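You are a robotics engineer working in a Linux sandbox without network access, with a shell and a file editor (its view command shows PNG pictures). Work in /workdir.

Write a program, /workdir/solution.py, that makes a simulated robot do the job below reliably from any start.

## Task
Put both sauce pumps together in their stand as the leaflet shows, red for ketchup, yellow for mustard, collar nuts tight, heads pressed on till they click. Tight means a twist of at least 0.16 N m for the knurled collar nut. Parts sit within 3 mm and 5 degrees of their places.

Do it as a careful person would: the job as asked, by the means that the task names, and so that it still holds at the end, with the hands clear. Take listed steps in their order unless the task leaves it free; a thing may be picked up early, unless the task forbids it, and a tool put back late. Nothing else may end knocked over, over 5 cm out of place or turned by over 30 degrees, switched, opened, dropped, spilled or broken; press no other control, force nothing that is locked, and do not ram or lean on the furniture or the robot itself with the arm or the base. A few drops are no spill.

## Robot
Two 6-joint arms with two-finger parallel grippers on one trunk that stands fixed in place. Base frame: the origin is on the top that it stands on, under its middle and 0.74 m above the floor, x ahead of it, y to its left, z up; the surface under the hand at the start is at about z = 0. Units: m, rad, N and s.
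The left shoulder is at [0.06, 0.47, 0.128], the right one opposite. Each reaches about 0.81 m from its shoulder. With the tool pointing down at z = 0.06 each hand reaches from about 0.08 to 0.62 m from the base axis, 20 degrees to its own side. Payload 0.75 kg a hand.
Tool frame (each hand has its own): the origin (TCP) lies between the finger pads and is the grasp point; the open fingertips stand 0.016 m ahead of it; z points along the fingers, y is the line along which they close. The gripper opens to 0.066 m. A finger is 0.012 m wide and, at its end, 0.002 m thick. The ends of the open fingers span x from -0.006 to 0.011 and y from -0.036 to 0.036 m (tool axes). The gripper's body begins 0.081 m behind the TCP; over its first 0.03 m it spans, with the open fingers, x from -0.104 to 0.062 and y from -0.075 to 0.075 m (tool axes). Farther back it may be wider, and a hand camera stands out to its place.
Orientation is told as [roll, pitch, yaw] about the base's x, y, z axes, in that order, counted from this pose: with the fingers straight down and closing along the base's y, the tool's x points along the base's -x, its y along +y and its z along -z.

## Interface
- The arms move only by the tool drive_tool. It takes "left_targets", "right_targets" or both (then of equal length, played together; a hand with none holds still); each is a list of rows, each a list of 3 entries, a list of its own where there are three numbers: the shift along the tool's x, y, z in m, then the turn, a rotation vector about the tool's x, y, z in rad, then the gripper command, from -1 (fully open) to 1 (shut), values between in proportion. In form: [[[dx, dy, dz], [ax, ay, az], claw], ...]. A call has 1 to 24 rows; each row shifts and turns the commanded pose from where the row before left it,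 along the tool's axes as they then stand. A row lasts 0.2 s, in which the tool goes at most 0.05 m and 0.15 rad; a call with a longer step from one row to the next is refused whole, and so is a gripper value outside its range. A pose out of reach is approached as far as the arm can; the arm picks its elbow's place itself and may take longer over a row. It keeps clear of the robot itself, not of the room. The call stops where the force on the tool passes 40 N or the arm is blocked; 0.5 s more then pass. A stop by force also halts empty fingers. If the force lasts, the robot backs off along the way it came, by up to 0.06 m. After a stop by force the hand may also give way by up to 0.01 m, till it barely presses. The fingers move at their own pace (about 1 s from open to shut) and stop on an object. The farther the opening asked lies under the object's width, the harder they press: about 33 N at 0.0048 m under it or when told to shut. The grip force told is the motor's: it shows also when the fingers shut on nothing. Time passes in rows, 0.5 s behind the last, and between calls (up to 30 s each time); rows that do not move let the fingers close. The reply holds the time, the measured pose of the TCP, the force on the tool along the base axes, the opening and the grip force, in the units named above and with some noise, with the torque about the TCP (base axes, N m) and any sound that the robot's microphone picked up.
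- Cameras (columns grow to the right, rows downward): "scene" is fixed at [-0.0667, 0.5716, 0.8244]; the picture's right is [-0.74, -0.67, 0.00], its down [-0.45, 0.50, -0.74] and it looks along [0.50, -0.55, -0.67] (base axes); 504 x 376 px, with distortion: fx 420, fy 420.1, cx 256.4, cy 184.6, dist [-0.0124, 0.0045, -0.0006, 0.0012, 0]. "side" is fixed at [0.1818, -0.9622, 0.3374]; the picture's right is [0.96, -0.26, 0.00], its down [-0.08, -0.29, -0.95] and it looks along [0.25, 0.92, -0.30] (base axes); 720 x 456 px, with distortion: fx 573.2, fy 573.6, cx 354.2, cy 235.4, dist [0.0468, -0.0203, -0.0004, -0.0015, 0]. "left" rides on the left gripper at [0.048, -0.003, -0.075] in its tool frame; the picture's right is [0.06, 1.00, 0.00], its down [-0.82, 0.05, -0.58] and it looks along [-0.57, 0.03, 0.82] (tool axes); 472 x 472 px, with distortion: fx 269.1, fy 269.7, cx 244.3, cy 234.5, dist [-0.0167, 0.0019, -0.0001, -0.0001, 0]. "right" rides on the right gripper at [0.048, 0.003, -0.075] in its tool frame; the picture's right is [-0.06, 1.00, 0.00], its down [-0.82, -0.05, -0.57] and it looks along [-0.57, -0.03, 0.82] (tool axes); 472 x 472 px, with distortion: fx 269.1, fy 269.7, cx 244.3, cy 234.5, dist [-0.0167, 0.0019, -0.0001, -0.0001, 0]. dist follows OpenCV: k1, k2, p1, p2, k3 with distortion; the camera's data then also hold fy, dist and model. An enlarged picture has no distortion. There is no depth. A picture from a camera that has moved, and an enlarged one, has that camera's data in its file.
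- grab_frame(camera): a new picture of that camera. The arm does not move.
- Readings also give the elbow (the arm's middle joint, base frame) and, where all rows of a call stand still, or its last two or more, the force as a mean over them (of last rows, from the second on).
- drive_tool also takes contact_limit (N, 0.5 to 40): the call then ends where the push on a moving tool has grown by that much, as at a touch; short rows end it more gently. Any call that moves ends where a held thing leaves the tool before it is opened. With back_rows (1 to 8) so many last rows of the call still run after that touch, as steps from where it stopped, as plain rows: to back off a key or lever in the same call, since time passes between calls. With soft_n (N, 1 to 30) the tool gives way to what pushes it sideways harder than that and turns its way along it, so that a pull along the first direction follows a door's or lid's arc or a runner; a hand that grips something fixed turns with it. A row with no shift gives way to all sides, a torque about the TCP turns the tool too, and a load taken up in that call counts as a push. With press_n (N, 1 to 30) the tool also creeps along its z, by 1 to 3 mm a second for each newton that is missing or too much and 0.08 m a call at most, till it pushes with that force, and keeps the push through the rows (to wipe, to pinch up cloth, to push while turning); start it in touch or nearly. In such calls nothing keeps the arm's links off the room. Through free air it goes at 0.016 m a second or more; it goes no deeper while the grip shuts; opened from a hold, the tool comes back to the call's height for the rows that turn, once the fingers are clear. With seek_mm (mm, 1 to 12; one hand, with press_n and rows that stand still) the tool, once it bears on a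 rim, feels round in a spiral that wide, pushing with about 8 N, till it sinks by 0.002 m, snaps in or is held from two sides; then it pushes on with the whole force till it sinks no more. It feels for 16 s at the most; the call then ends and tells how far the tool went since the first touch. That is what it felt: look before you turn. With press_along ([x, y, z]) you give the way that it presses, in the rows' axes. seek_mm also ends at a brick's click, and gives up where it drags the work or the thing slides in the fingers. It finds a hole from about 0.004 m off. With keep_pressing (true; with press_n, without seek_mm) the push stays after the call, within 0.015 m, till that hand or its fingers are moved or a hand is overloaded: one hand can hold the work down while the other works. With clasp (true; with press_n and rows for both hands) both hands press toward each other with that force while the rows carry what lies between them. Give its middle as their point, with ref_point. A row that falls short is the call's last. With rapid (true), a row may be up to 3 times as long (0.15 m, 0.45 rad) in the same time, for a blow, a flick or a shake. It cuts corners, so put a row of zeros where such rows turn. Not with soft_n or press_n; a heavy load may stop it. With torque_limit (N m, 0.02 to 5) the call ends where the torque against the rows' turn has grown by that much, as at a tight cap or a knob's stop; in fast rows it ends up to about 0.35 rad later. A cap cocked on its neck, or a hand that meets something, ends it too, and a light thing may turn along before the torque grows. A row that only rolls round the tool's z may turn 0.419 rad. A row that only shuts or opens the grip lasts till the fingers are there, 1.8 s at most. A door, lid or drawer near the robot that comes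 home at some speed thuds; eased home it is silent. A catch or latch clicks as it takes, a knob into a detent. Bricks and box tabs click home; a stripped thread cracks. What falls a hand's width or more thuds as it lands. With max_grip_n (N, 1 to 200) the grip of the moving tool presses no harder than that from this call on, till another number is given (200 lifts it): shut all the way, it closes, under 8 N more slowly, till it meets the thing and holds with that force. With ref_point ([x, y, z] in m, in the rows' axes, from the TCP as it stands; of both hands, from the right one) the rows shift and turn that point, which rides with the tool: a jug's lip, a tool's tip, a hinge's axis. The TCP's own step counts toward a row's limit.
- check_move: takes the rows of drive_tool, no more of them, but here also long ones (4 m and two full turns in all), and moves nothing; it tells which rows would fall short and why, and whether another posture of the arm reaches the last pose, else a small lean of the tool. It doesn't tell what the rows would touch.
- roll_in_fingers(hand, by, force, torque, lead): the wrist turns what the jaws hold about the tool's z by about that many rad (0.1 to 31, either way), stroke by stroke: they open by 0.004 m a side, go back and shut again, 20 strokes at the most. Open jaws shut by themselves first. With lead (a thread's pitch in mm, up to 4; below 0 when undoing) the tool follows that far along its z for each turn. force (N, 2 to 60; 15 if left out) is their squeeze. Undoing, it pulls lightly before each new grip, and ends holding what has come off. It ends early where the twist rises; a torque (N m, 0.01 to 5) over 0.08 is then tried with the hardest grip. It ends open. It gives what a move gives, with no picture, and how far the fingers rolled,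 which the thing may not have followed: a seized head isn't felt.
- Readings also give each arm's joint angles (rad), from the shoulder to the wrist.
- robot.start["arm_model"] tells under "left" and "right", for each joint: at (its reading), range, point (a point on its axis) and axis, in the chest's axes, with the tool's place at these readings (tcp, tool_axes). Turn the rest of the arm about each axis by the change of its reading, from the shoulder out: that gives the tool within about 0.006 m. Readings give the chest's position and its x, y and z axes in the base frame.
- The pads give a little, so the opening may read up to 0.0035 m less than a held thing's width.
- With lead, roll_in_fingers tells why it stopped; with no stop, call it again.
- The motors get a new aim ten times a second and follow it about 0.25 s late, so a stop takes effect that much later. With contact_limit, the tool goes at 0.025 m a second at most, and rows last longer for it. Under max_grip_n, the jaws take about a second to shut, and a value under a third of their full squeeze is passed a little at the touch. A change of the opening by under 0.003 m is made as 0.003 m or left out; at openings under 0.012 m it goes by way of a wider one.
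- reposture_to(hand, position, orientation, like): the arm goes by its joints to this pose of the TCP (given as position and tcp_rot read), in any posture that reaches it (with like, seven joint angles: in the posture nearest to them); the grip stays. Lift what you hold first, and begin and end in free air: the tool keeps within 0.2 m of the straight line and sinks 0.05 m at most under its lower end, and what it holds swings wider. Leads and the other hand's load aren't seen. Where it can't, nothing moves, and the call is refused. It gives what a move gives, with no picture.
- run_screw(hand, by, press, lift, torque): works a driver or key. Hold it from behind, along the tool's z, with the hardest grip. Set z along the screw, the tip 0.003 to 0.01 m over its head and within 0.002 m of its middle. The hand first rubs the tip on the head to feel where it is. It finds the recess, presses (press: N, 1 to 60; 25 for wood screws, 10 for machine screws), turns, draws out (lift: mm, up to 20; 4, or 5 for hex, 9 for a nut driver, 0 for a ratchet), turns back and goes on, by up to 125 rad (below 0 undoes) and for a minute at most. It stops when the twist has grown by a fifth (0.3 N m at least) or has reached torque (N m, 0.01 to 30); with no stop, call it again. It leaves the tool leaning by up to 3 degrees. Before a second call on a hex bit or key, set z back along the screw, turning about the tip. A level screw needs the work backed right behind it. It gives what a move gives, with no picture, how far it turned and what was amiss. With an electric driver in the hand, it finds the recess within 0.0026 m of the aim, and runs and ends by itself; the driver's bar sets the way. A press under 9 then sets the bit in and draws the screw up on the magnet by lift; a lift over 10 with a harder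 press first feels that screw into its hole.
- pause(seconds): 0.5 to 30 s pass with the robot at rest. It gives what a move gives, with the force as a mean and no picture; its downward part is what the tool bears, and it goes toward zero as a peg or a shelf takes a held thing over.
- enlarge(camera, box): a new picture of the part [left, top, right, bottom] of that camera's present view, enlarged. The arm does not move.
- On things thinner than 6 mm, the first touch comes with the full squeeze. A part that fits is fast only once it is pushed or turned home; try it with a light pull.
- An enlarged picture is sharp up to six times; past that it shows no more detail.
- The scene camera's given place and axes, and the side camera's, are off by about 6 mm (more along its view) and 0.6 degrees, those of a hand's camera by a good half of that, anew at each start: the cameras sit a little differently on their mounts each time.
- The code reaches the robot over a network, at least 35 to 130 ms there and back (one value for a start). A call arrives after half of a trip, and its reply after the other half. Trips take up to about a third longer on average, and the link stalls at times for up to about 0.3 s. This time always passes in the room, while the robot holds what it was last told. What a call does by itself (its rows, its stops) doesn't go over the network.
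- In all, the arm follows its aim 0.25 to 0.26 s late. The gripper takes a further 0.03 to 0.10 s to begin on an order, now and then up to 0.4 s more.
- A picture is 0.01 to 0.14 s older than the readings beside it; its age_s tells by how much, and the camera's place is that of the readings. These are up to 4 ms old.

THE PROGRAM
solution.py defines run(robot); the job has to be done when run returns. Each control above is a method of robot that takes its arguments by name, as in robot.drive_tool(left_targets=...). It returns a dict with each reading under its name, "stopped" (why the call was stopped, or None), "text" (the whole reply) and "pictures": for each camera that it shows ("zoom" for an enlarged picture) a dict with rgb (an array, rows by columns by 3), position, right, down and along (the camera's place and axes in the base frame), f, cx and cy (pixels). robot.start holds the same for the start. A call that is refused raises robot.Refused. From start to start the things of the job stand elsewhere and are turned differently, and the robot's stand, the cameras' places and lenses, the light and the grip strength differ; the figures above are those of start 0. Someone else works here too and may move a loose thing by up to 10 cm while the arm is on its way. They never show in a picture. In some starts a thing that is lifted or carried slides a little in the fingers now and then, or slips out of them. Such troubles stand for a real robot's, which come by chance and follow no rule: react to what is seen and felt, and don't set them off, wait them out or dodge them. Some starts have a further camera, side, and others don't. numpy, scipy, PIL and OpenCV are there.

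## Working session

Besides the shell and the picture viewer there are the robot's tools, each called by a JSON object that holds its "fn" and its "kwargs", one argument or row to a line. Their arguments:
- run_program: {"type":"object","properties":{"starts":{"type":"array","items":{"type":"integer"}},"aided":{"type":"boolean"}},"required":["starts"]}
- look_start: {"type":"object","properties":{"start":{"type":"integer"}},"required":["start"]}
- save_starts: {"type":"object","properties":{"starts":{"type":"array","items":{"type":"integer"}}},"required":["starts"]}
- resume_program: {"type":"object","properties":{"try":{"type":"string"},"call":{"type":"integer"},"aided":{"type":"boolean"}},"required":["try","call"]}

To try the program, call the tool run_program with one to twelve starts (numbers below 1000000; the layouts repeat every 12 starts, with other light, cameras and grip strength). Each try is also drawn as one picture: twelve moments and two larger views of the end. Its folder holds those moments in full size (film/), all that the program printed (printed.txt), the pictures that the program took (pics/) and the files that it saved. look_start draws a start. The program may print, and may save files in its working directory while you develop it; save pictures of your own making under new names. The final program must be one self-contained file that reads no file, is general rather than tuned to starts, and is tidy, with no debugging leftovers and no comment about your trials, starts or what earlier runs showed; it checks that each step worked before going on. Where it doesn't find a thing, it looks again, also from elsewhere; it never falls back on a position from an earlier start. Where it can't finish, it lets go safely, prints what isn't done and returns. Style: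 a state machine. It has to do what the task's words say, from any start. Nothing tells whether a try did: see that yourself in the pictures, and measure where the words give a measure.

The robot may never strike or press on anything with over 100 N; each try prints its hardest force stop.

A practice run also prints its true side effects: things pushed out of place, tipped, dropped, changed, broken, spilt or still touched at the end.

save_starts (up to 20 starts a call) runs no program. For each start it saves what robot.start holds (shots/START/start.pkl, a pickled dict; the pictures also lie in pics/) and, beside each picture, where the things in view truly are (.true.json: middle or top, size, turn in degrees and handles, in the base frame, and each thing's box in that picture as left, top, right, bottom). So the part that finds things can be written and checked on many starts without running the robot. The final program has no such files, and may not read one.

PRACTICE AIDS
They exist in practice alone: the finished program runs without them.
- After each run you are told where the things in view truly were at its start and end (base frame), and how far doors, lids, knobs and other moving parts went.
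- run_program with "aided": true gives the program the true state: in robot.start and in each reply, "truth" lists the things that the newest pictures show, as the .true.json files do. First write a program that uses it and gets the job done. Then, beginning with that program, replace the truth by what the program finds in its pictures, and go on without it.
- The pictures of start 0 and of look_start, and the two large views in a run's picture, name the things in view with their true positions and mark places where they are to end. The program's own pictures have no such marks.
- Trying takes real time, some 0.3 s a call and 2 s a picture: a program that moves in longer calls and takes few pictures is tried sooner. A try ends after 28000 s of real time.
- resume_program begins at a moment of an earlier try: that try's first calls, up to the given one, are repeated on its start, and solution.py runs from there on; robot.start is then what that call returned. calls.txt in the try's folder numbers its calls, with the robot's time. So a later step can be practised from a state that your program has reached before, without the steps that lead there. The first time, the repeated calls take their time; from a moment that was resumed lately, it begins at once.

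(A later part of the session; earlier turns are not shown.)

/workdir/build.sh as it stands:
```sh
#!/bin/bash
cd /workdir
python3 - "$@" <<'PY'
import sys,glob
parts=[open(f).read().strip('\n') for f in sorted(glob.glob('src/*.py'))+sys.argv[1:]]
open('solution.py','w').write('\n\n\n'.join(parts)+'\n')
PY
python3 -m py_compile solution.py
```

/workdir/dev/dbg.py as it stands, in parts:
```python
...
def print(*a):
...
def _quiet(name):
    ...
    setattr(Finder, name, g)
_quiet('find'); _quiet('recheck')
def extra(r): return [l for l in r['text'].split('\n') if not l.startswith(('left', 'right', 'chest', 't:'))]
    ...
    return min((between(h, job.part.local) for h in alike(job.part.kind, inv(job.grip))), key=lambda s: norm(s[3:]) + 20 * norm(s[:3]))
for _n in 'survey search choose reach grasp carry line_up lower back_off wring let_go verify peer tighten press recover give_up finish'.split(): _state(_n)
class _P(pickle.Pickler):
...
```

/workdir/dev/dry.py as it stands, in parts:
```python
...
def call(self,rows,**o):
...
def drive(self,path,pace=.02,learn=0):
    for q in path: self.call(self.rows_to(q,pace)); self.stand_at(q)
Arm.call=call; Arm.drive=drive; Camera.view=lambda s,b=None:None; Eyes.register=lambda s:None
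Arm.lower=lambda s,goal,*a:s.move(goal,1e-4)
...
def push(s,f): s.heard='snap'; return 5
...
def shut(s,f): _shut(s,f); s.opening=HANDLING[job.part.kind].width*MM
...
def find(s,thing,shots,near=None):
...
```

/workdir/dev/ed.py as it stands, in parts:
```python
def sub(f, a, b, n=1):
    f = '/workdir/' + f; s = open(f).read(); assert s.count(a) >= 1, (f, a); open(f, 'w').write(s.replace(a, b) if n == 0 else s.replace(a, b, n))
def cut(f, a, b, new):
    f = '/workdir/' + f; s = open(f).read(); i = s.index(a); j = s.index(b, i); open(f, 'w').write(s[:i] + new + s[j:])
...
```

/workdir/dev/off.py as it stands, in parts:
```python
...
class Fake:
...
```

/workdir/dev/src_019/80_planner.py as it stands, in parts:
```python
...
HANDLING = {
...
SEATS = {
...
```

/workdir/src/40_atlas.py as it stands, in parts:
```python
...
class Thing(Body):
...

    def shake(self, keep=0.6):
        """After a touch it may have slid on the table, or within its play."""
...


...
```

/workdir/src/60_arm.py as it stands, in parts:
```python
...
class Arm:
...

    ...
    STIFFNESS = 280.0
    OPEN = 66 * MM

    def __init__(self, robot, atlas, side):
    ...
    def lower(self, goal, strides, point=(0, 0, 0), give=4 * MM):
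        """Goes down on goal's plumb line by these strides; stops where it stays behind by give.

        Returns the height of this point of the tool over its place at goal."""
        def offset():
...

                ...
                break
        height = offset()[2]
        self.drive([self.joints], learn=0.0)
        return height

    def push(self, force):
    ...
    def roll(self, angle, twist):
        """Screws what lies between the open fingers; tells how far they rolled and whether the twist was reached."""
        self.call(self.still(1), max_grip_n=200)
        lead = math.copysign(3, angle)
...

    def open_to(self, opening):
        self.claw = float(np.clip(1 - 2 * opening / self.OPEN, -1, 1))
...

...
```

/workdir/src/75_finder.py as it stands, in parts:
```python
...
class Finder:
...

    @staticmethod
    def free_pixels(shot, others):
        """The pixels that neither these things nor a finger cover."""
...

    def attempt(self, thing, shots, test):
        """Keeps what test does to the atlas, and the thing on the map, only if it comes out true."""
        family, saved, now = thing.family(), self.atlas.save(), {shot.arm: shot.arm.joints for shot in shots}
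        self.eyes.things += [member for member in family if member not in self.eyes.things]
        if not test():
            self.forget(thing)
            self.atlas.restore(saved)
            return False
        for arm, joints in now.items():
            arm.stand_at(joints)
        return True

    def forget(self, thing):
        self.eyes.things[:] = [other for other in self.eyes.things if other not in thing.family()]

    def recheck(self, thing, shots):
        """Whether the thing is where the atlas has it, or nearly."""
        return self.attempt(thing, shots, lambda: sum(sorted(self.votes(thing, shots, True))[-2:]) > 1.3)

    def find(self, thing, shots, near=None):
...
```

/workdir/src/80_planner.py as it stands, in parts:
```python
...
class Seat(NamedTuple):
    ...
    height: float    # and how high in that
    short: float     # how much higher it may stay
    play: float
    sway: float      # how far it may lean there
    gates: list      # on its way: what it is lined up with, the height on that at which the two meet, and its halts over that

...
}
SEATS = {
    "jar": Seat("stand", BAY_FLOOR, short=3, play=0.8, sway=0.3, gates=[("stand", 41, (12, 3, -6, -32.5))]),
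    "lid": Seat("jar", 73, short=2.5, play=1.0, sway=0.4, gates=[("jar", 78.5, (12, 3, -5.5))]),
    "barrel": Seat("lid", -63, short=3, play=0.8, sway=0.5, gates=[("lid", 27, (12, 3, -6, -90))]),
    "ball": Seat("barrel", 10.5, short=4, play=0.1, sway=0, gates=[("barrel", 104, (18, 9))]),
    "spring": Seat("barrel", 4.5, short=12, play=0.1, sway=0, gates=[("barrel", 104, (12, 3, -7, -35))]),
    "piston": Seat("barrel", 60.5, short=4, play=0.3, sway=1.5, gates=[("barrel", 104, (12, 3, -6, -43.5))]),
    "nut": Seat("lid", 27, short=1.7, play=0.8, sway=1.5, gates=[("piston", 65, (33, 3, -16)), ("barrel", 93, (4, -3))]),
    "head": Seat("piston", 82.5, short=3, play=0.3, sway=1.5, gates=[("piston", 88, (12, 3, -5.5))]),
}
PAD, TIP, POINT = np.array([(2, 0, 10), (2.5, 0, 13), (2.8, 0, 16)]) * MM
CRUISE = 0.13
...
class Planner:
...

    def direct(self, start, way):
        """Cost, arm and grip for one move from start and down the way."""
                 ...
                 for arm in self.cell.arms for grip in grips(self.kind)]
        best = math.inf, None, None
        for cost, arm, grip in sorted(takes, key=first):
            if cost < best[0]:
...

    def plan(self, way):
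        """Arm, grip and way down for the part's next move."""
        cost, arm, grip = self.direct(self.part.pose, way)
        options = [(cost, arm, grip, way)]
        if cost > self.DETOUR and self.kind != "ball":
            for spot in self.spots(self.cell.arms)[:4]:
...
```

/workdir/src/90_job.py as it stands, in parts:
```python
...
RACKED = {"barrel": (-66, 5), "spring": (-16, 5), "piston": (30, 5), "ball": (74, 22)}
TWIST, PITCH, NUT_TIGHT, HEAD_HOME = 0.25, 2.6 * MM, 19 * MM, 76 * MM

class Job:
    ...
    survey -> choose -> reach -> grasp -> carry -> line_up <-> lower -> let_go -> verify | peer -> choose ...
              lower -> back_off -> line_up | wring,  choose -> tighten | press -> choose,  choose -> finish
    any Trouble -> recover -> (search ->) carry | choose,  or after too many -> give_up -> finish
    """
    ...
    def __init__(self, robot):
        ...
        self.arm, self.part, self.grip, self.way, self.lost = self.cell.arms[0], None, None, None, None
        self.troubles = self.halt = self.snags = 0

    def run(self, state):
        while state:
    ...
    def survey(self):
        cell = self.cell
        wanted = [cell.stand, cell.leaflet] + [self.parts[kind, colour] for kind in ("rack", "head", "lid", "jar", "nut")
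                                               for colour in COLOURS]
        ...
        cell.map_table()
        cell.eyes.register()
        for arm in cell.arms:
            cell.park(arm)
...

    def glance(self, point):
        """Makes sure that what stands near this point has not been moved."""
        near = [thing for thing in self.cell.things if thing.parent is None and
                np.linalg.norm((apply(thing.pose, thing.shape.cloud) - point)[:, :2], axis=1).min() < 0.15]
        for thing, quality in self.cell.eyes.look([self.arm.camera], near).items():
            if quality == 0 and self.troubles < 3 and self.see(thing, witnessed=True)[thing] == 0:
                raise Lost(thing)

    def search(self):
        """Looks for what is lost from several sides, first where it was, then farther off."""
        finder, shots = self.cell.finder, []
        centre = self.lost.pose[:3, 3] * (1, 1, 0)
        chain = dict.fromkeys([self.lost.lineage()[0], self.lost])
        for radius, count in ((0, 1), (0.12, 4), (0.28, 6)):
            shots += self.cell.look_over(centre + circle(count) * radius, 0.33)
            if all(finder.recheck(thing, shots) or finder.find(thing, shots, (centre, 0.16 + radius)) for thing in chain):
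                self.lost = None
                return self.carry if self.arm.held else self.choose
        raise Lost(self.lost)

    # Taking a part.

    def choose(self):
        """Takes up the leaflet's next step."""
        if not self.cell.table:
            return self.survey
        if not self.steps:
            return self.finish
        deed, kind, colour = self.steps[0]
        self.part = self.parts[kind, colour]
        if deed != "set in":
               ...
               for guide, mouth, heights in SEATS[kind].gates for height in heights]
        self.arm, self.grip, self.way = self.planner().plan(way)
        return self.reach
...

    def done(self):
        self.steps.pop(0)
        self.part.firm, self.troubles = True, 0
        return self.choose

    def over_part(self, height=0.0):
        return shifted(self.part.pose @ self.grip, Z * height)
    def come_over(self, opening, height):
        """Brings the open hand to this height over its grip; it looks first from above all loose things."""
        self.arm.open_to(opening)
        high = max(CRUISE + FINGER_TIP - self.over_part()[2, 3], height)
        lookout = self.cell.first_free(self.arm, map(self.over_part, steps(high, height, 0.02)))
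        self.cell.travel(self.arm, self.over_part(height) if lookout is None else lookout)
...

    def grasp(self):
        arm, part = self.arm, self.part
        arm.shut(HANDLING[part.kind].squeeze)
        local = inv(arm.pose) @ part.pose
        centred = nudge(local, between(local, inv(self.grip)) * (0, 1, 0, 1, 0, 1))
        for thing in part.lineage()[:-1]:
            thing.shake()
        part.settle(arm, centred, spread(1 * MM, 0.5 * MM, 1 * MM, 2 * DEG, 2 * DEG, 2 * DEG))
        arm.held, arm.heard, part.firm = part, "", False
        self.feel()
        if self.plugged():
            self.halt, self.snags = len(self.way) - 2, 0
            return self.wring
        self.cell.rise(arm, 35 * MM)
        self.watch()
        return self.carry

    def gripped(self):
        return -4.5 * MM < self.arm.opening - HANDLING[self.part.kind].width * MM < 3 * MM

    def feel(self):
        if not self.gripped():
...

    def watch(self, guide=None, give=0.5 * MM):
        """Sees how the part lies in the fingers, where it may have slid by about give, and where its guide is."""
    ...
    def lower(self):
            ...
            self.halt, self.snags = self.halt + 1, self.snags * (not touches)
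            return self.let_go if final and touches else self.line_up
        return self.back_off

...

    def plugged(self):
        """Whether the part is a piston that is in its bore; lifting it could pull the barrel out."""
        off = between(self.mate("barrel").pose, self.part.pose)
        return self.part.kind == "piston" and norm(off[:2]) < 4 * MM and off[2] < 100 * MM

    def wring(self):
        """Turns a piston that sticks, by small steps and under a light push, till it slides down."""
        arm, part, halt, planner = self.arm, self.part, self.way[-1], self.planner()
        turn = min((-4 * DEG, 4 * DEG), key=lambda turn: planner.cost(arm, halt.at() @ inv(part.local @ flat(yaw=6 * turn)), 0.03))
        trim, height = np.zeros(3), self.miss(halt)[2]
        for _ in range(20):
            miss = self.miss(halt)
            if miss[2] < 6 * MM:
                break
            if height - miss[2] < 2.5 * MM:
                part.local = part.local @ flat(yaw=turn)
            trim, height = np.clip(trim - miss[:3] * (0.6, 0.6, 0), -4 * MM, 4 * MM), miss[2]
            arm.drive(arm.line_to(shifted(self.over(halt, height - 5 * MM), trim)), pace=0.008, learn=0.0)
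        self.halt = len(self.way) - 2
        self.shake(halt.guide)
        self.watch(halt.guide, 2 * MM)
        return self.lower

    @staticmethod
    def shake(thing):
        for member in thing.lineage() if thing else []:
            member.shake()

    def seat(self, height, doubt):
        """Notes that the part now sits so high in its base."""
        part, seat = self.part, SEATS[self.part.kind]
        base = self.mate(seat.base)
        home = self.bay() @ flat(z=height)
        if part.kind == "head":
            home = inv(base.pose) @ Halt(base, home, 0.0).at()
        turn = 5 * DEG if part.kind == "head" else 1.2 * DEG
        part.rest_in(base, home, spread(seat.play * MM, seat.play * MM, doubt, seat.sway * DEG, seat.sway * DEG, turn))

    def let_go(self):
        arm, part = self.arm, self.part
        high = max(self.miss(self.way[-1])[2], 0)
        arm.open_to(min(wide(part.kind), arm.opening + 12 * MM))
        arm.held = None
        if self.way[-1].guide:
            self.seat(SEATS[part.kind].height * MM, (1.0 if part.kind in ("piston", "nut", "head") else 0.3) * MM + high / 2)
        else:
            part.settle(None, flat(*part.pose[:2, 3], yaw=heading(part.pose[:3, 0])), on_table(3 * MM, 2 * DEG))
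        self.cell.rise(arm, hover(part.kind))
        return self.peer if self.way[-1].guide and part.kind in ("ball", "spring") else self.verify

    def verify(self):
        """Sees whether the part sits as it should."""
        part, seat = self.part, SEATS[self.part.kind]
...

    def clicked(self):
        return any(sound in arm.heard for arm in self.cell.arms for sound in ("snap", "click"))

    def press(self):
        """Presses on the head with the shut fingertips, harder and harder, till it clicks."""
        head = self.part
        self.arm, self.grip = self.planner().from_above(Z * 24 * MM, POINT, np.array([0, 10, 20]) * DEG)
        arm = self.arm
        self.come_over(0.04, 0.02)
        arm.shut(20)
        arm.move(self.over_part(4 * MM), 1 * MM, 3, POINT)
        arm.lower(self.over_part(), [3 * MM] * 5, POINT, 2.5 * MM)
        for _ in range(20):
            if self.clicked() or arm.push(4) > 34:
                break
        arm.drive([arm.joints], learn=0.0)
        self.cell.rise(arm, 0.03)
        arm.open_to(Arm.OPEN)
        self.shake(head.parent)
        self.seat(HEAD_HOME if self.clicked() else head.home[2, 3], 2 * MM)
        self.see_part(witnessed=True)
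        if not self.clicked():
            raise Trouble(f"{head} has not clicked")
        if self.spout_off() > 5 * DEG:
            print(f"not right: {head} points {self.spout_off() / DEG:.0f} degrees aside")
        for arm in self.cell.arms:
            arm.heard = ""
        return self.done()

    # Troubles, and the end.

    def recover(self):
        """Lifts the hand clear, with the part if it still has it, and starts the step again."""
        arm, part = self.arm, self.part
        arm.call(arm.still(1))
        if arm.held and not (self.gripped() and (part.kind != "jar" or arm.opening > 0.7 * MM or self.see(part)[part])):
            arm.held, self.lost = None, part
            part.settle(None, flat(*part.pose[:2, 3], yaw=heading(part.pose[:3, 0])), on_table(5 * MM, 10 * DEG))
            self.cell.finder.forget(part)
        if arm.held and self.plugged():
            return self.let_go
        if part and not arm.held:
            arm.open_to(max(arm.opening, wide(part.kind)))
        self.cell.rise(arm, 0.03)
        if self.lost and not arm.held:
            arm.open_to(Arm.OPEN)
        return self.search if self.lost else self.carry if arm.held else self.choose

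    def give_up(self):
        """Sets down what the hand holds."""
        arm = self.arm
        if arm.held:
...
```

```bash
cd /workdir && cat > /tmp/e.py <<'EOF'
exec(open('/workdir/dev/ed.py').read())
# survey
sub(J, "        cell.eyes.register()\n", "        cell.eyes.register([thing for thing in wanted if thing is not cell.leaflet])\n")
sub(J, '''for kind in ("rack", "head", "lid", "jar", "nut")''', '''for kind in ("rack", "lid", "head", "jar", "nut")''')
sub(J, "TWIST, PITCH,", 'PLUGGED = {"piston": 100, "head": 86.5}\nTWIST, PITCH,')
sub(J, """              lower -> back_off -> line_up | wring,  choose -> tighten | press -> choose,  choose -> finish
""", """              lower -> back_off -> line_up | wring,  lower -> push_on -> let_go
              choose -> tighten | press -> choose,  choose -> finish
""")
cut(J, "    def glance(self, point):", "    # Taking a part.", '''    def glance(self, point):
        """Makes sure that the loose things near this point have not been moved."""
        cell = self.cell
        near = [thing for thing in cell.things if thing.parent is None and thing is not cell.leaflet and
                np.linalg.norm((apply(thing.pose, thing.shape.cloud) - point)[:, :2], axis=1).min() < 0.15]
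        for thing, quality in cell.eyes.look([self.arm.camera], near).items():
            if quality == 0 and self.troubles < 3 and self.see(thing, witnessed=True)[thing] == 0:
                raise Lost(thing)

    def search(self):
        """Looks for what is lost from several sides, first where it was, then farther off."""
        finder, lost, shots = self.cell.finder, self.lost, []
        centre = lost.pose[:3, 3] * (1, 1, 0)

        def shows(thing, radius):
            return (finder.recheck(thing, shots) or thing.firm or finder.find(thing, shots, (centre, 0.16 + radius)) or
                    thing is self.part and radius and finder.find_fallen(thing, shots, (centre, 0.16)))

        for radius, count in ((0, 1), (0.12, 4), (0.28, 6)):
            shots += self.cell.look_over(centre + circle(count) * radius, 0.33)
            if all(shows(thing, radius) for thing in dict.fromkeys([lost.lineage()[0], lost])):
                break
        else:
            self.troubles += 3
            if lost is self.part:
                raise Lost(lost)
        self.lost = None
        return self.carry if self.arm.held else self.choose

''')
cut(J, "    def done(self):", "    def over_part", '''    def done(self):
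        deed, kind, _ = self.steps.pop(0)
        self.part.firm, self.troubles = deed == FASTENING.get(kind, ["set in"])[-1], 0
        return self.choose

''')
sub(J, "self.planner().plan(way)", "self.planner().plan(way, relay=kind != \"ball\" and not self.plugged())")
cut(J, "    def grasp(self):", "    def watch(", '''    def grasp(self):
        arm, part = self.arm, self.part
        arm.shut(HANDLING[part.kind].squeeze)
        local = inv(arm.pose) @ part.pose
        self.shake(part)
        if not -4.5 * MM < arm.opening - HANDLING[part.kind].width * MM < 3 * MM or arm.empty():
            raise Trouble(f"the fingers have not got {part} right")
        centred = nudge(local, between(local, inv(self.grip)) * (0, 1, 0, 1, 0, 1))
        part.settle(arm, centred, spread(1 * MM, 0.5 * MM, 1 * MM, 2 * DEG, 2 * DEG, 2 * DEG))
        arm.held, self.snags = part, 0
        if self.plugged():
            return self.unstick()
        self.cell.rise(arm, 35 * MM)
        self.watch()
        return self.carry

    def feel(self):
        if self.arm.empty():
            raise Trouble(f"{self.part} has left the fingers")

''')
sub(J, "            return self.let_go if final and touches else self.line_up\n",
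"""            if final and touches:
                return self.push_on if part.kind == "head" and halt.guide else self.let_go
            return self.line_up
""")
sub(J, """        if self.plugged():
            return self.wring
        if self.snags >""", """        if self.plugged():
            return self.unstick()
        if self.snags >""")
cut(J, "    def plugged(self):", "    @staticmethod\n    def shake", '''    def plugged(self):
        """Whether the part is a piston in its bore or a head on its rod; lifting it could pull out what it sits in."""
        kind = self.part.kind
        off = between(self.mate(SEATS[kind].base).pose, self.part.pose)
        return kind in PLUGGED and norm(off[:2]) < 4 * MM and 0 < off[2] < PLUGGED[kind] * MM

    def unstick(self):
        self.halt = len(self.way) - 2
        return self.wring if self.part.kind == "piston" else self.push_on

    def wring(self):
        """Turns a piston that sticks, by small steps and under a growing push, till it slides down."""
        arm, part, halt, planner = self.arm, self.part, self.way[-1], self.planner()
        turn = min((-4 * DEG, 4 * DEG), key=lambda turn: planner.cost(arm, halt.at() @ inv(part.local @ flat(yaw=6 * turn)), 0.03))
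        trim, height, lead = np.zeros(3), self.miss(halt)[2], 4 * MM
        arm.shut(Arm.HARDEST)
        for _ in range(20):
            miss = self.miss(halt)
            if miss[2] < 6 * MM:
                break
            if height - miss[2] < 2.5 * MM:
                part.local, lead = part.local @ flat(yaw=turn), min(lead + 1.2 * MM, 14 * MM, miss[2])
            else:
                lead = 5 * MM
            trim, height = np.clip(trim - miss[:3] * (0.6, 0.6, 0), -4 * MM, 4 * MM), miss[2]
            arm.drive(arm.line_to(shifted(self.over(halt, height - lead), trim)), pace=0.008, learn=0.0)
        arm.relax()
        self.shake(halt.guide)
        self.watch(halt.guide, 2 * MM)
        return self.lower

    def push_on(self):
        """Holds the head straight on its rod and pushes it on, as hard as the fingers bear."""
        arm, halt = self.arm, self.way[-1]
        arm.shut(Arm.HARDEST)
        arm.move(self.over(halt, self.miss(halt)[2]), 0.8 * MM, 3, self.part.local[:3, 3])
        self.bear_down(22)
        self.shake(halt.guide)
        self.watch(halt.guide, 3 * MM)
        self.halt = len(self.way) - 2
        return self.let_go if self.part in self.clicked or self.miss(halt)[2] < 1 * MM else self.back_off

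    def bear_down(self, limit):
        """Pushes down harder and harder till the head clicks, the force is reached or the hand slides off."""
        arm, floor = self.arm, self.arm.pose[2, 3] - 13 * MM
        for _ in range(30):
            if arm.clicked() or arm.pose[2, 3] < floor or arm.push(3) > limit:
                break
        arm.relax()
        if arm.clicked():
            self.clicked.add(self.part)

''')
sub(J, "        self.troubles = self.halt = self.snags = 0\n", "        self.troubles = self.halt = self.snags = 0\n        self.clicked = set()\n")
cut(J, "    def let_go(self):", "    def verify(", '''    def let_go(self):
        arm, part, halt = self.arm, self.part, self.way[-1]
        doubt = SEATS[part.kind].give * MM + np.clip(self.miss(halt)[2] / 2, 0, 4 * MM)
        arm.open_to((HANDLING[part.kind].width + 11) * MM)
        arm.held = None
        self.shake(halt.guide)
        if halt.guide:
            self.seat(HEAD_HOME if part in self.clicked else SEATS[part.kind].height * MM, doubt)
        else:
            part.stand_below(3 * MM, 2 * DEG)
        self.cell.rise(arm, hover(part.kind))
        return self.peer if halt.guide and part.kind in ("ball", "spring") else self.verify

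''')
sub(J, """        self.arm.open_to(opening)
        high =""", """        self.arm.open_to(opening)
        self.arm.heard = ""
        high =""")
cut(J, "    def clicked(self):", "    # Troubles, and the end.", '''    def press(self):
        """Unless the head has clicked, presses on it with the shut fingertips; then sees that it is home."""
        head = self.part
        if head not in self.clicked or head.local[2, 3] > HEAD_HOME + 2.5 * MM:
            self.arm, self.grip = self.planner().from_above(Z * 24 * MM, POINT, np.array([0, 10, 20]) * DEG)
            arm = self.arm
            self.come_over(0.04, 0.02)
            arm.shut(20)
            top = Halt(head, np.eye(4), 0.0).at() @ self.grip
            arm.move(shifted(top, Z * 4 * MM), 0.7 * MM, 4, POINT)
            arm.lower(top, [3 * MM] * 5, POINT, 2.5 * MM)
            self.bear_down(33)
            self.cell.rise(arm, 0.03)
            arm.open_to(Arm.OPEN)
            self.shake(head.parent)
            self.seat(HEAD_HOME if head in self.clicked else head.local[2, 3], 2.5 * MM)
            self.see_part(witnessed=True)
        if head.local[2, 3] > HEAD_HOME + (3 if head in self.clicked else 1.2) * MM:
            self.steps.insert(0, ("set in", head.kind, head.colour))
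            raise Trouble(f"{head} has not gone home")
        if self.spout_off() > 5 * DEG:
            print(f"not right: {head} points {self.spout_off() / DEG:.0f} degrees aside")
        return self.done()

''')
cut(J, "    def recover(self):", "    def give_up(", '''    def recover(self):
        """Lifts the hand clear, with the part if it still has it, and starts the step again."""
        arm, part = self.arm, self.part
        arm.call(arm.still(4))
        if arm.held:
            halt = self.way[-1]
            if self.plugged() or arm.empty() and halt.guide and norm(self.miss(halt)[:2]) < 6 * MM:
                return self.let_go
            if arm.empty():
                arm.held, self.lost = None, part
                part.stand_below(5 * MM, 10 * DEG)
                self.cell.finder.forget(part)
        if part and not arm.held:
            arm.open_to(max(arm.opening, wide(part.kind)))
        self.cell.rise(arm, 0.03)
        if self.lost and not arm.held:
            arm.open_to(Arm.OPEN)
        return self.search if self.lost else self.carry if arm.held else self.choose

''')
sub(A, "    def shake(self, keep=0.6):", '''    def stand_below(self, shift, turn):
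        """Takes it to stand on the table, about under where it is now."""
        self.settle(None, flat(*self.pose[:2, 3], yaw=heading(self.pose[:3, 0])), on_table(shift, turn))

    def shake(self, keep=0.6):''')
sub(R, "    OPEN = 66 * MM\n", "    OPEN, HARDEST = 66 * MM, 200\n")
sub(R, "max_grip_n=200", "max_grip_n=self.HARDEST")
sub(R, """        height = offset()[2]
        self.drive([self.joints], learn=0.0)
        return height
""", """        self.relax()

    def relax(self):
        \"\"\"Ends a push.\"\"\"
        self.drive([self.joints], learn=0.0)
""")
sub(R, '''stops where it stays behind by give.

        Returns the height of this point of the tool over its place at goal."""''', '''stops where this point of the tool stays behind by give."""''')
sub(R, "    def open_to(self, opening):", '''    def clicked(self):
        return "snap" in self.heard or "click" in self.heard

    def empty(self):
        """Whether the shut fingers have met each other."""
        return self.opening < 0.8 * MM

    def open_to(self, opening):''')
# seats
sub(P, "    short: float     # how much higher it may stay\n    play: float\n", "    short: float     # how much higher it may stay\n    give: float      # how sure that height is\n    play: float\n")
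cut(P, 'SEATS = {', 'PAD, TIP', '''SEATS = {
    "jar": Seat("stand", BAY_FLOOR, short=3, give=0.3, play=0.8, sway=0.3, gates=[("stand", 41, (12, 3, -6, -32.5))]),
    "lid": Seat("jar", 73, short=2.5, give=0.3, play=1.0, sway=0.4, gates=[("jar", 78.5, (12, 3, -5.5))]),
    "barrel": Seat("lid", -63, short=3, give=0.3, play=0.8, sway=0.5, gates=[("lid", 27, (12, 3, -6, -90))]),
    "ball": Seat("barrel", 10.5, short=4, give=0.3, play=0.1, sway=0, gates=[("barrel", 104, (18, 9))]),
    "spring": Seat("barrel", 4.5, short=12, give=0.3, play=0.1, sway=0, gates=[("barrel", 104, (12, 3, -7, -35))]),
    "piston": Seat("barrel", 60.5, short=4, give=1, play=0.3, sway=1.5, gates=[("barrel", 104, (12, 3, -6, -43.5))]),
    "nut": Seat("lid", 27, short=1.7, give=1, play=0.8, sway=1.5, gates=[("piston", 65, (33, 3, -16)), ("barrel", 93, (4, -3))]),
    "head": Seat("piston", 80.5, short=3.5, give=2.5, play=0.3, sway=2, gates=[("piston", 88, (12, 3, -5.5))]),
}
''')
cut(P, "    def direct(self, start, way):", "        best = math.inf, None, None", '''    def takes(self, start):
        """Cost, arm and grip for each way to take the part; on a fallen one the fingers close level and stay over the table."""
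        for tool in (start @ grip for grip in grips(self.kind)):
            tool = shifted(tool, Z * np.clip(1.5 * MM - self.space.height(tool), 0, 5 * MM))
            if abs(tool[2, 1]) < 0.8:
                for arm in self.cell.arms:
                    yield self.cost(arm, tool, hover(self.kind)) + (tool[2, 1] / 0.12) ** 2, arm, inv(start) @ tool

    def direct(self, start, way):
        """Cost, arm and grip for one move from start and down the way."""
''')
sub(P, "in sorted(takes, key=first):", "in sorted(self.takes(start), key=first):")
sub(P, '''    def plan(self, way):
        """Arm, grip and way down for the part's next move."""''', '''    def plan(self, way, relay):
        """Arm, grip and way down for the part's next move; with relay, it may be set down in between."""''')
sub(P, 'if cost > self.DETOUR and self.kind != "ball":', 'if cost > self.DETOUR and relay:')
# finder keeps the map as it was when it fails
cut(F, "    def attempt(self", "    def recheck(", '''    def attempt(self, thing, shots, test):
        """Puts the thing on the map; that, and what test does to the atlas, is kept only if test comes out true."""
        known, saved, now = list(self.eyes.things), self.atlas.save(), {shot.arm: shot.arm.joints for shot in shots}
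        self.eyes.things[:] = self.others(thing) + thing.family()
        if not test():
            self.eyes.things[:] = known
            self.atlas.restore(saved)
            return False
        for arm, joints in now.items():
            arm.stand_at(joints)
        return True

    def others(self, thing):
        return [other for other in self.eyes.things if thing not in other.lineage()]

    def forget(self, thing):
        self.eyes.things[:] = self.others(thing)

''')
sub(F, """        self.forget(thing)
        guesses = self.guesses([Template(thing)], shots, near, self.eyes.things)""", """        guesses = self.guesses([Template(thing)], shots, near, self.others(thing))""")
sub(F, """        self.forget(thing)
        twins = [other for other in self.eyes.things if""", """        twins = [other for other in self.others(thing) if""")
sub(Dg, "_quiet('find'); _quiet('recheck')", "_quiet('find'); _quiet('recheck'); _quiet('find_fallen')")
sub(Dg, "back_off wring let_go", "back_off wring push_on let_go")
sub('dev/dry.py', "Eyes.register=lambda s:None", "Eyes.register=lambda s,t:None")
EOF
python3 /tmp/e.py && ./build.sh && grep -n "gripped\|self.clicked\|\.lower(" src/*.py && cat dev/off.py && python3 dev/dry.py 0,3
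```

```text
src/90_job.py:32:        self.clicked = set()
src/90_job.py:257:        arm.lower(self.over(halt), [drop / count] * count + [2 * MM] * 4 * bears, part.local[:3, 3])
src/90_job.py:325:        return self.let_go if self.part in self.clicked or self.miss(halt)[2] < 1 * MM else self.back_off
src/90_job.py:335:            self.clicked.add(self.part)
src/90_job.py:359:            self.seat(HEAD_HOME if part in self.clicked else SEATS[part.kind].height * MM, doubt)
src/90_job.py:420:        if head not in self.clicked or head.local[2, 3] > HEAD_HOME + 2.5 * MM:
src/90_job.py:427:            arm.lower(top, [3 * MM] * 5, POINT, 2.5 * MM)
src/90_job.py:432:            self.seat(HEAD_HOME if head in self.clicked else head.local[2, 3], 2.5 * MM)
src/90_job.py:434:        if head.local[2, 3] > HEAD_HOME + (3 if head in self.clicked else 1.2) * MM:
src/90_job.py:473:                arm.lower(arm.pose, [5 * MM] * 50)
import glob,json,pickle,sys,os,time
sys.path.insert(0,'/workdir')
exec('\n\n'.join(open(f).read() for f in sorted(glob.glob('/workdir/src/*.py'))))
from PIL import Image
from mont import mont
np.set_printoptions(precision=1,suppress=True,linewidth=200)
U6 = np.r_[[1000] * 3, [1 / DEG] * 3]
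def load(f):
    d=json.load(open(f[:-4]+'.json')); d['rgb']=np.array(Image.open(f).convert('RGB')); return d
class Fake:
    def __init__(s,n): s.start=pickle.load(open(f'/workdir/shots/{n}/start.pkl','rb'))
def show(arm,pic):
    reading=picture_pose(pic)@inv(arm.mount); arm.place(arm.chain.inverse(reading),reading); return View(pic)
def scene0(atlas):
    things=[]
    def add(kind, name, parent, local, cov): things.append(Thing(atlas, kind, name, parent, local, cov)); return things[-1]
    r = math.radians; c = on_table(1 * MM, 1 * DEG)
    add('stand', 'stand', None, flat(.375, -.144, 0, r(-85)), c)
    add('jar', 'jar L', None, flat(.378, .032, 0, r(-84)), c); add('jar', 'jar R', None, flat(.391, -.323, 0, r(-77)), c)
    add('lid', 'lid L', None, flat(.213, .03, 0, r(-100)), c); add('lid', 'lid R', None, flat(.191, -.341, 0, r(-76)), c)
    add('nut', 'nut L', None, flat(.366, .139), c); add('nut', 'nut R', None, flat(.365, -.489), c)
    add('head', 'head L', None, flat(.2, .165, 0, r(-80)) @ flat(0, .0215), c)
    for n, f in (('L', flat(.508, .196, 0, r(-85))), ('R', flat(.502, -.486, 0, r(91)))):
        rack = add('rack', 'rack ' + n, None, f @ flat(.066), c)
        for k, x, z in (('barrel', -66, 5), ('spring', -16, 5), ('piston', 30, 5), ('ball', 74, 15)): add(k, k + ' ' + n, rack, flat(x * MM, 0, z * MM), loose(.5 * MM, 1 * DEG))
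    return things
both pumps are put together
0 cpu 78 rows 1666 rjar:R10 yjar:R0 rlid:R0 ylid:R0 rbar:L40 ybar:R0 rbal:R40 ybal:R0 rspr:L30 yspr:R0 rpis:L40 ypis:R0 rnut:L30 (R0) ynut:R0 (R0) rhea:R30 yhea:R0
   witnesses {'si+sc': 48, 'si+le': 18, 'si+ri': 24} [array([-0.6, -0.3,  1.6,  0.4,  1.9, -1.8]), array([-0.6, -0.2,  1.6,  0.4,  2. , -1.9])]
both pumps are put together
3 cpu 62 rows 1774 rjar:L0 yjar:R0 rlid:L0 ylid:R0 rbar:L0 ybar:R0 rbal:L0 ybal:R0 rspr:L0 yspr:R0 rpis:L0 ypis:R0 rnut:L0 (L0) ynut:R0 (R0) rhea:L0 yhea:R0
   witnesses {'si+ri': 44, 'si+le': 41, 'si+sc': 2, 'le+si': 3} [array([-0.5, -0.2,  1.5,  0.4,  2.1, -2.2]), array([-0.5, -0.2,  1.5,  0.4,  2.1, -2.2])]
```

```bash
cd /workdir && cat > /tmp/e.py <<'EOF'
exec(open('/workdir/dev/ed.py').read())
cut(J, "    def done(self):", "    def over_part", '''    def done(self):
        deed, kind, _ = self.steps.pop(0)
        if deed == FASTENING.get(kind, ["set in"])[-1]:
            self.part.firm, self.troubles = True, 0
        return self.choose

''')
sub(P, '"piston", 80.5, short=3.5', '"piston", 80.2, short=3.8')
EOF
python3 /tmp/e.py; grep -n "was stopped" runs/0{19,20,21,25}*/log.txt | cut -c1-220; ls runs | tail -15; ls runs/025_start18
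```

```text
runs/019_start2/log.txt:221:PRINT trouble: the right arm was stopped: stopped in row 6 (right hand): the held thing left the tool; the commanded pose is now the measured one
runs/025_start12/log.txt:287:PRINT trouble: the right arm was stopped: stopped in row 5 (right hand): the held thing left the tool; the commanded pose is now the measured one
runs/025_start12/log.txt:2523:PRINT trouble: the right arm was stopped: stopped in row 4 (right hand): the force on the tool passed its limit at 40 N (the readings are from after the stop); the commanded pose is now the 
runs/025_start13/log.txt:148:PRINT trouble: the right arm was stopped: stopped in row 5 (right hand): the held thing left the tool; the commanded pose is now the measured one
runs/025_start13/log.txt:5370:PRINT trouble: the right arm was stopped: stopped in row 10 (right hand): the held thing left the tool; the commanded pose is now the measured one
runs/025_start21/log.txt:11:PRINT trouble: the left arm was stopped: stopped in row 14 (left hand): the arm was blocked; the commanded pose is now the measured one
022_start8
023_start8
024_start10
025_start12
025_start13
025_start14
025_start15
025_start16
025_start17
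025_start18
025_start19
025_start20
025_start21
025_start22
025_start23
calls.txt
ck
film.png
fits.pkl
log.txt
moves.pkl
ov
printed.txt
solution.py
```

```bash
cd /workdir && cat runs/025_start21/log.txt | cut -c1-160 | head -30; sed -n 205,224p runs/019_start2/log.txt | grep -v 'fit c'| cut -c1-150; sed -n 265,290p runs/025_start12/log.txt | grep -v 'fit c' | cut -c1-150;  sed -n 120,150p runs/025_start13/log.txt | grep -v 'fit c' | cut -c1-150
```

```text
STATE survey c0 t0 real0 cpu0 None 
    c1 r drive5 [-0. -0. 65.] miss [0.2 0.  0.3] F [-3.4 -1.4 -5.5] w 65.9
    c2 r drive1 [-16.  120.1  -2.1] miss [ 0.2  1.2 -1.4] F [ 0.2 -0.5 -0.4] w 65.9
    c4 r drive1 [-149.9   80.3    1.4] miss [ 0.4 -0.8 -0.1] F [ 0.5 -1.4 -2. ] w 65.9
    c6 r drive1 [-155.7  -93.3    0.1] miss [-2.2 -0.  -2.2] F [-1.9  3.6  2.4] w 65.9
    c8 r drive1 [153.3 -39.6   2.4] miss [-1.7  0.1  0.3] F [1.  3.2 4.2] w 65.9
    c10 r drive1 [ 103.3 -101.5   -0.1] miss [-0.2 -1.9 -0. ] F [-1.9  0.4 -2.8] w 65.9
    c12 r drive1 [155.6  -0.5  -0.1] miss [-0.  -2.2  0.1] F [-3.1 -1.  -3.7] w 65.9
    c14 r drive1 [ -73.5 -117.9    0.3] miss [ 0.6 -0.5  0.9] F [ 4.2 -1.   2.7] w 65.9
  NOTE c16 ['stops so far: 1', 'stopped in row 14 (left hand): the arm was blocked; the commanded pose is now the measured one']
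PRINT trouble: the left arm was stopped: stopped in row 14 (left hand): the arm was blocked; the commanded pose is now the measured one
STATE recover c16 t26 real42 cpu3 None 
  NOTE c17 ['stops so far: 1']
  NOTE c18 ['stops so far: 1']
    c18 r drive3 [-0. -0. 30.] miss [ 2.7 -0.8 -0.4] F [-4.4  1.3 -6.4] w 65.9
STATE choose c18 t28 real45 cpu3  
STATE survey c18 t28 real45 cpu3 None 
  NOTE c19 ['stops so far: 1']
    c19 r drive1 [-0. -0. 10.] miss [ 0.9 -0.3 -1.8] F [-4.4  0.7 -5.4] w 65.9
  NOTE c20 ['stops so far: 1']
    c20 l drive1 [-81.  406.4 -44.9] miss [  81.  -406.4   44.9] F [ 0.2  0.2 -4.1] w 65.9
  NOTE c21 ['stops so far: 1']
    c21 r drive1 [-33.5 278.4 -38.7] miss [ 0.7 -2.2  2.7] F [3.5 3.6 5.1] w 65.9
  NOTE c23 ['stops so far: 1']
    c23 r drive1 [-150.3   83.6   -2.4] miss [ 0.1 -1.3 -0.4] F [0.5 1.9 3.3] w 65.9
  NOTE c25 ['stops so far: 1']
    c25 r drive1 [-155.1  -92.8    0.5] miss [ 0.5 -0.6 -3. ] F [-2.   4.3  3.1] w 65.9
  NOTE c27 ['stops so far: 1']
    c27 r drive1 [150.7 -39.    3.2] miss [2.8 1.5 1.6] F [2.2 2.7 2.8] w 65.9
  NOTE c29 ['stops so far: 1']
STATE reach c157 t218 real344 cpu54 the yellow pump's lid right tilt 0 az 60 -> the yellow pump's jar
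    c159 r drive1 [-200.9 -153.6   -3.8] miss [ 0.   0.2 -1. ] F [2.2 4.2 1.3] w 55.8
    c162 r drive1 [ -0.6   0.5 -80.6] miss [-0.1  0.4  0.3] F [0.7 0.6 2.8] w 55.8
    c164 r drive2 [ -0.   -0.5 -17.9] miss [0.2 0.6 0. ] F [0.  0.8 3.7] w 55.8
    c166 r drive2 [ -0.1  -0.7 -16.7] miss [-0.5 -0.4 -0. ] F [0.9 0.9 2.6] w 55.8
STATE grasp c167 t228 real358 cpu56 the yellow pump's lid 
    c169 r drive3 [ 0.1 -0.  40.2] miss [-1.6 -2.5 -0.6] F [-0.7  0.7 -5.6] w 35.2
STATE carry c170 t232 real362 cpu56 the yellow pump's lid inhand [-1.2 -0.  -1.   0.3 -0.4  0.2] lean 0.2 miss [-167.2  -49.8  -41.5] tilt 1
  NOTE c171 ['stopped in row 6 (right hand): the held thing left the tool; the commanded pose is now the measured one']
PRINT trouble: the right arm was stopped: stopped in row 6 (right hand): the held thing left the tool; the commanded pose is now the measured one
STATE recover c171 t235 real366 cpu56 the yellow pump's lid 
    c174 r drive2 [-0.  0. 30.] miss [-1.2 -1.6  1.2] F [ 0.7  0.3 -4.2] w 55.6
STATE search c175 t241 real370 cpu56 the yellow pump's lid 
    c142 r drive2 [-184.   267.2   20.5] miss [2.  0.3 2.2] F [ -3.8 -12.3  -2.5] w 55.5
   LOOK c143 ri stand:0.94 head:0.95 lid:0.96
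   LOOK c144 ri lid:0.96
    c145 r drive1 [ -1.8  -1.  -84.3] miss [ 0.6 -0.8  0.7] F [0.5 0.7 2.7] w 55.5
   LOOK c146 ri lid:0.89
    c147 r drive2 [ -0.7   0.4 -18.7] miss [ 1.1 -0.9  0. ] F [-0.4  0.   1.4] w 55.5
   LOOK c148 ri lid:0.94
    c149 r drive2 [ -0.9   0.3 -17. ] miss [ 0.1 -0.3  0.4] F [-0.1  2.1  2.7] w 55.5
   LOOK c150 ri lid:0.96
STATE grasp c150 t253 real1402 cpu123 the red pump's lid 
    c152 r drive3 [-0.1  0.  39.9] miss [-0.5 -1.  -3.9] F [ 0.6 -0.2 -4.7] w 34.8
   LOOK c153 ri lid:0.93
STATE carry c153 t258 real1412 cpu124 the red pump's lid h-7 inhand [-0.6 -0.  -2.   0.  -0.2 -0.4] lean 0.3 miss [-167.7  116.9  -45.9] tilt 0
  NOTE c154 ['stopped in row 5 (right hand): the held thing left the tool; the commanded pose is now the measured one']
PRINT trouble: the right arm was stopped: stopped in row 5 (right hand): the held thing left the tool; the commanded pose is now the measured one
STATE recover c154 t262 real1417 cpu124 the red pump's lid 
    c157 r drive2 [-0.1  0.  30. ] miss [-0.5 -0.3  3.4] F [-2.4 -4.4 -4.8] w 56.4
STATE search c158 t268 real1424 cpu124 the red pump's lid 
   LOOK c91 ri stand:0.88
   LOOK c94 ri+si+sc stand:0.58 jar:0.54
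  NOTE c95 ['stopped in row 5 (right hand): the held thing left the tool; the commanded pose is now the measured one']
PRINT trouble: the right arm was stopped: stopped in row 5 (right hand): the held thing left the tool; the commanded pose is now the measured one
STATE recover c95 t241 real1345 cpu127 the red pump's jar 
```

```bash
cd /workdir && grep -v "stops so far: .'\]" runs/025_start21/log.txt | cut -c1-170 | sed -n 14,60p; ls runs/025_start21; head -c 1500 runs/025_start21/calls.txt; for s in 14 15 16 17 23; do echo == $s; grep -c . runs/025_start$s/log.txt; grep -E "trouble| l drive" runs/025_start$s/log.txt | head -3 | cut -c1-120; done
```

```text
STATE choose c18 t28 real45 cpu3  
STATE survey c18 t28 real45 cpu3 None 
    c19 r drive1 [-0. -0. 10.] miss [ 0.9 -0.3 -1.8] F [-4.4  0.7 -5.4] w 65.9
    c20 l drive1 [-81.  406.4 -44.9] miss [  81.  -406.4   44.9] F [ 0.2  0.2 -4.1] w 65.9
    c21 r drive1 [-33.5 278.4 -38.7] miss [ 0.7 -2.2  2.7] F [3.5 3.6 5.1] w 65.9
    c23 r drive1 [-150.3   83.6   -2.4] miss [ 0.1 -1.3 -0.4] F [0.5 1.9 3.3] w 65.9
    c25 r drive1 [-155.1  -92.8    0.5] miss [ 0.5 -0.6 -3. ] F [-2.   4.3  3.1] w 65.9
    c27 r drive1 [150.7 -39.    3.2] miss [2.8 1.5 1.6] F [2.2 2.7 2.8] w 65.9
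    c29 r drive1 [  98.7 -102.9   -1.4] miss [-0.1  0.9  1.3] F [1.2 1.2 4.1] w 65.9
    c31 r drive1 [155.5  -3.5  -1. ] miss [ 0.4  3.7 -0.2] F [-4.8  0.  -4.1] w 65.9
    c33 r drive1 [ -74.  -124.     0.1] miss [ 1.5  1.3 -0.4] F [ 4.7 -0.8  3.7] w 65.9
    c35 l drive1 [-110.3  129.6  -44.9] miss [ 110.3 -129.6   44.9] F [-0.8  0.2 -3.9] w 65.9
    c37 l drive1 [-260.2   48.1  -45.6] miss [260.1 -48.3  44.9] F [-0.2 -0.7 -4. ] w 65.9
    c39 l drive2 [-415.5  142.1  -45.6] miss [ 415.5 -142.3   44.9] F [-0.7  0.  -4.5] w 65.9
    c41 l drive1 [-264.4  181.8  -45.6] miss [ 292.7 -198.6    8.9] F [ 2.8 -2.7  4.9] w 65.9
    c43 l drive1 [-191.   299.8   -8.9] miss [ 191.  -300.2    8.9] F [ 1.9 -2.7  4.9] w 65.9
    c45 l drive1 [-35.6 302.3  -9. ] miss [ -41.5 -272.5  113.3] F [ 1.8 -2.4  0.3] w 65.9
    c47 l drive1 [ -32.2  392.6 -113.5] miss [-312.7 -351.   248.9] F [-2.1 -6.   7.2] w 65.9
   find the stand 14 True [ 359.8 -211.9    0. ] yaw -112 lean 0 cpu 4.4
   find the leaflet 14 True [ 528.8 -189.7    0.1] yaw -95 lean 0 cpu 3.5
   find the red pump's rack 14 True [465.6  93.5   0.1] yaw -95 lean 0 cpu 8.7
   find the yellow pump's rack 14 True [ 463.3 -454.9    0. ] yaw 94 lean 0 cpu 8.0
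   find the red pump's head 14 True [248.1  67.5  -0. ] yaw -80 lean 0 cpu 2.4
   find the yellow pump's head 14 True [ 225.8 -419.7   -0. ] yaw -62 lean 0 cpu 2.3
   find the red pump's lid 14 True [ 150.  -268.7    0. ] yaw 60 lean 0 cpu 2.8
   find the yellow pump's lid 14 True [ 161.7 -119.6   -0. ] yaw 82 lean 0 cpu 3.0
   find the red pump's jar 14 True [365.6   2.5   0. ] yaw -1 lean 0 cpu 1.3
   find the yellow pump's jar 14 True [ 375.2 -407.1   -0. ] yaw 86 lean 0 cpu 1.3
   find the red pump's nut 14 True [ 341.3 -492.5   -0. ] yaw 0 lean 0 cpu 0.7
   find the yellow pump's nut 14 True [371.2 142.3  -0. ] yaw -0 lean 0 cpu 0.8
   fit c49 sc x1.6 -leaflet  n316 q0.73 b9 s2.6 [26.6 -8.6 18.3  0.5  1.   0.2]
   fit c49 sc x1.6 -stand    n103 q0.79 b1 s1.0 [ 0.6  0.6 -3.2  0.   0.   0. ]
   fit c49 sc x1.6 rjar      n139 q0.87 b1 s2.2 [-0.6 -2.4 -3.1 -0.2  0.1  0.1]
   fit c49 sc x1.6 yjar      n198 q0.82 b1 s3.1 [ 2.6 -2.3 -2.3  0.   0.2 -0. ]
   fit c49 sc x1.6 rrack     n132 q0.89 b1 s1.9 [-1.6  0.  -4.2  0.  -0.   0.1]
   fit c49 sc x1.6 yrack     n96 q0.85 b1 s0.5 [-0.4  0.1 -1.3  0.   0.   0. ]
   fit c49 sc x1.6 ynut      n104 q0.82 b0 s1.0 [ 0.7  0.6 -3.   0.   0.   0. ]
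   fit c49 sc x1.6 rnut      n114 q0.86 b1 s1.9 [-0.   0.3 -7.9  0.  -0.   0. ]
   fit c49 sc x1.6 yhead     n72 q0.92 b1 s1.2 [ 2.4  0.4  7.  -0.  -0.  -0. ]
   fit c50 si x1.3 -leaflet  n301 q0.88 b11 s2.0 [ 2.1  2.9  2.2 -0.1 -0.8 -0. ]
   fit c50 si x1.3 -stand    n355 q0.79 b1 s3.1 [-2.4 -0.8  0.4 -0.4  0.2 -0.1]
   fit c50 si x1.3 rjar      n145 q0.87 b1 s1.6 [-1.2 -0.6 -0.6 -0.1  0.1  0.1]
   fit c50 si x1.3 yjar      n109 q0.94 b1 s3.3 [ 0.2 -2.2 -1.8  0.1  0.1 -0.2]
   fit c50 si x1.3 ylid      n70 q0.78 b1 s2.8 [-1.   1.4 -2.5  0.1  0.1  0.1]
   fit c50 si x1.3 rlid      n171 q0.82 b1 s2.6 [-0.6  1.3 -0.5  0.1  0.   0. ]
   fit c50 si x1.3 rrack     n119 q0.88 b1 s1.3 [ 0.   0.4 -1.4  0.   0.   0. ]
   fit c50 si x1.3 yrack     n39 q0.85 b0 s0.7 [-0.3  0.3 -0.7  0.  -0.  -0. ]
ck
log.txt
ov
printed.txt
solution.py
== 14
80
    c16 l drive8 [  0.  -0. 120.] miss [ 0.5 -0.4 -1.1] F [-5.9  0.1 -5.5] w 65.9
    c17 l drive1 [-123.6 -212.2   -1.9] miss [ 1.2 -0.1 -3.2] F [ 4.2 -4.   4.3] w 65.9
    c19 l drive1 [-150.8  -80.8    2.6] miss [-2.2 -0.7 -1.2] F [ 0.4 -2.1  0.9] w 65.9
== 15
214
    c16 l drive3 [ 0.   0.1 35. ] miss [ 0.1 -0.5 -1. ] F [-6.6 10.  -7.1] w 66.0
    c17 l drive1 [-75.  196.4  71.1] miss [-0.4  0.2 -5.7] F [ 3.2 -3.4  3.5] w 66.0
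    c19 l drive1 [-149.6  -81.3    5.7] miss [-2.1  1.6  2.2] F [-0.6  3.5 -3.8] w 66.0
== 16
38
    c16 l drive1 [-16.  262.  105.6] miss [ 1.1  0.7 -4.5] F [ 3.3 -3.2  5.3] w 66.0
    c18 l drive1 [-150.9  -81.8    4.4] miss [-1.4  1.2  0.3] F [ 0.5  0.9 -0.9] w 66.0
    c20 l drive1 [-153.8   92.7   -0.3] miss [-3.8 -0.7 -4.1] F [-2.  -3.9  3.3] w 66.0
== 17
53
    c16 l drive1 [-16.2 266.2 106. ] miss [ 1.9 -0.1 -5.9] F [ 4.  -4.7  4.1] w 66.0
    c18 l drive1 [-151.4  -81.2    5.7] miss [-1.1  0.5 -0.2] F [-0.5  0.1 -4.2] w 66.0
    c20 l drive1 [-154.    93.8    0.3] miss [-2.8  0.6 -2. ] F [-2.1 -3.3  3.1] w 66.0
== 23
68
    c16 l drive2 [ 0.   0.1 20. ] miss [ 0.2 -0.3 -3.1] F [-5.6 10.8 -6. ] w 66.1
    c17 l drive1 [-15.4 242.4  89.1] miss [ 0.7 -0.6 -1.1] F [ 4.2 -4.6  4.2] w 66.1
    c19 l drive1 [-150.4  -80.8    1.1] miss [-0.4  0.4 -0.6] F [ 0.6 -3.2  3. ] w 66.1head: cannot open 'runs/025_start21/calls.txt' for reading: No such file or directory
```

{"fn": "save_starts", "kwargs": {
  "starts": [21,33,45]
}}

```text
shots/21: start.pkl, pics/000_scene.true.json, pics/000_right.true.json, pics/000_left.true.json, pics/000_side.true.json
shots/33: start.pkl, pics/000_scene.true.json, pics/000_right.true.json, pics/000_left.true.json, pics/000_side.true.json
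shots/45: start.pkl, pics/000_scene.true.json, pics/000_right.true.json, pics/000_left.true.json, pics/000_side.true.json
```

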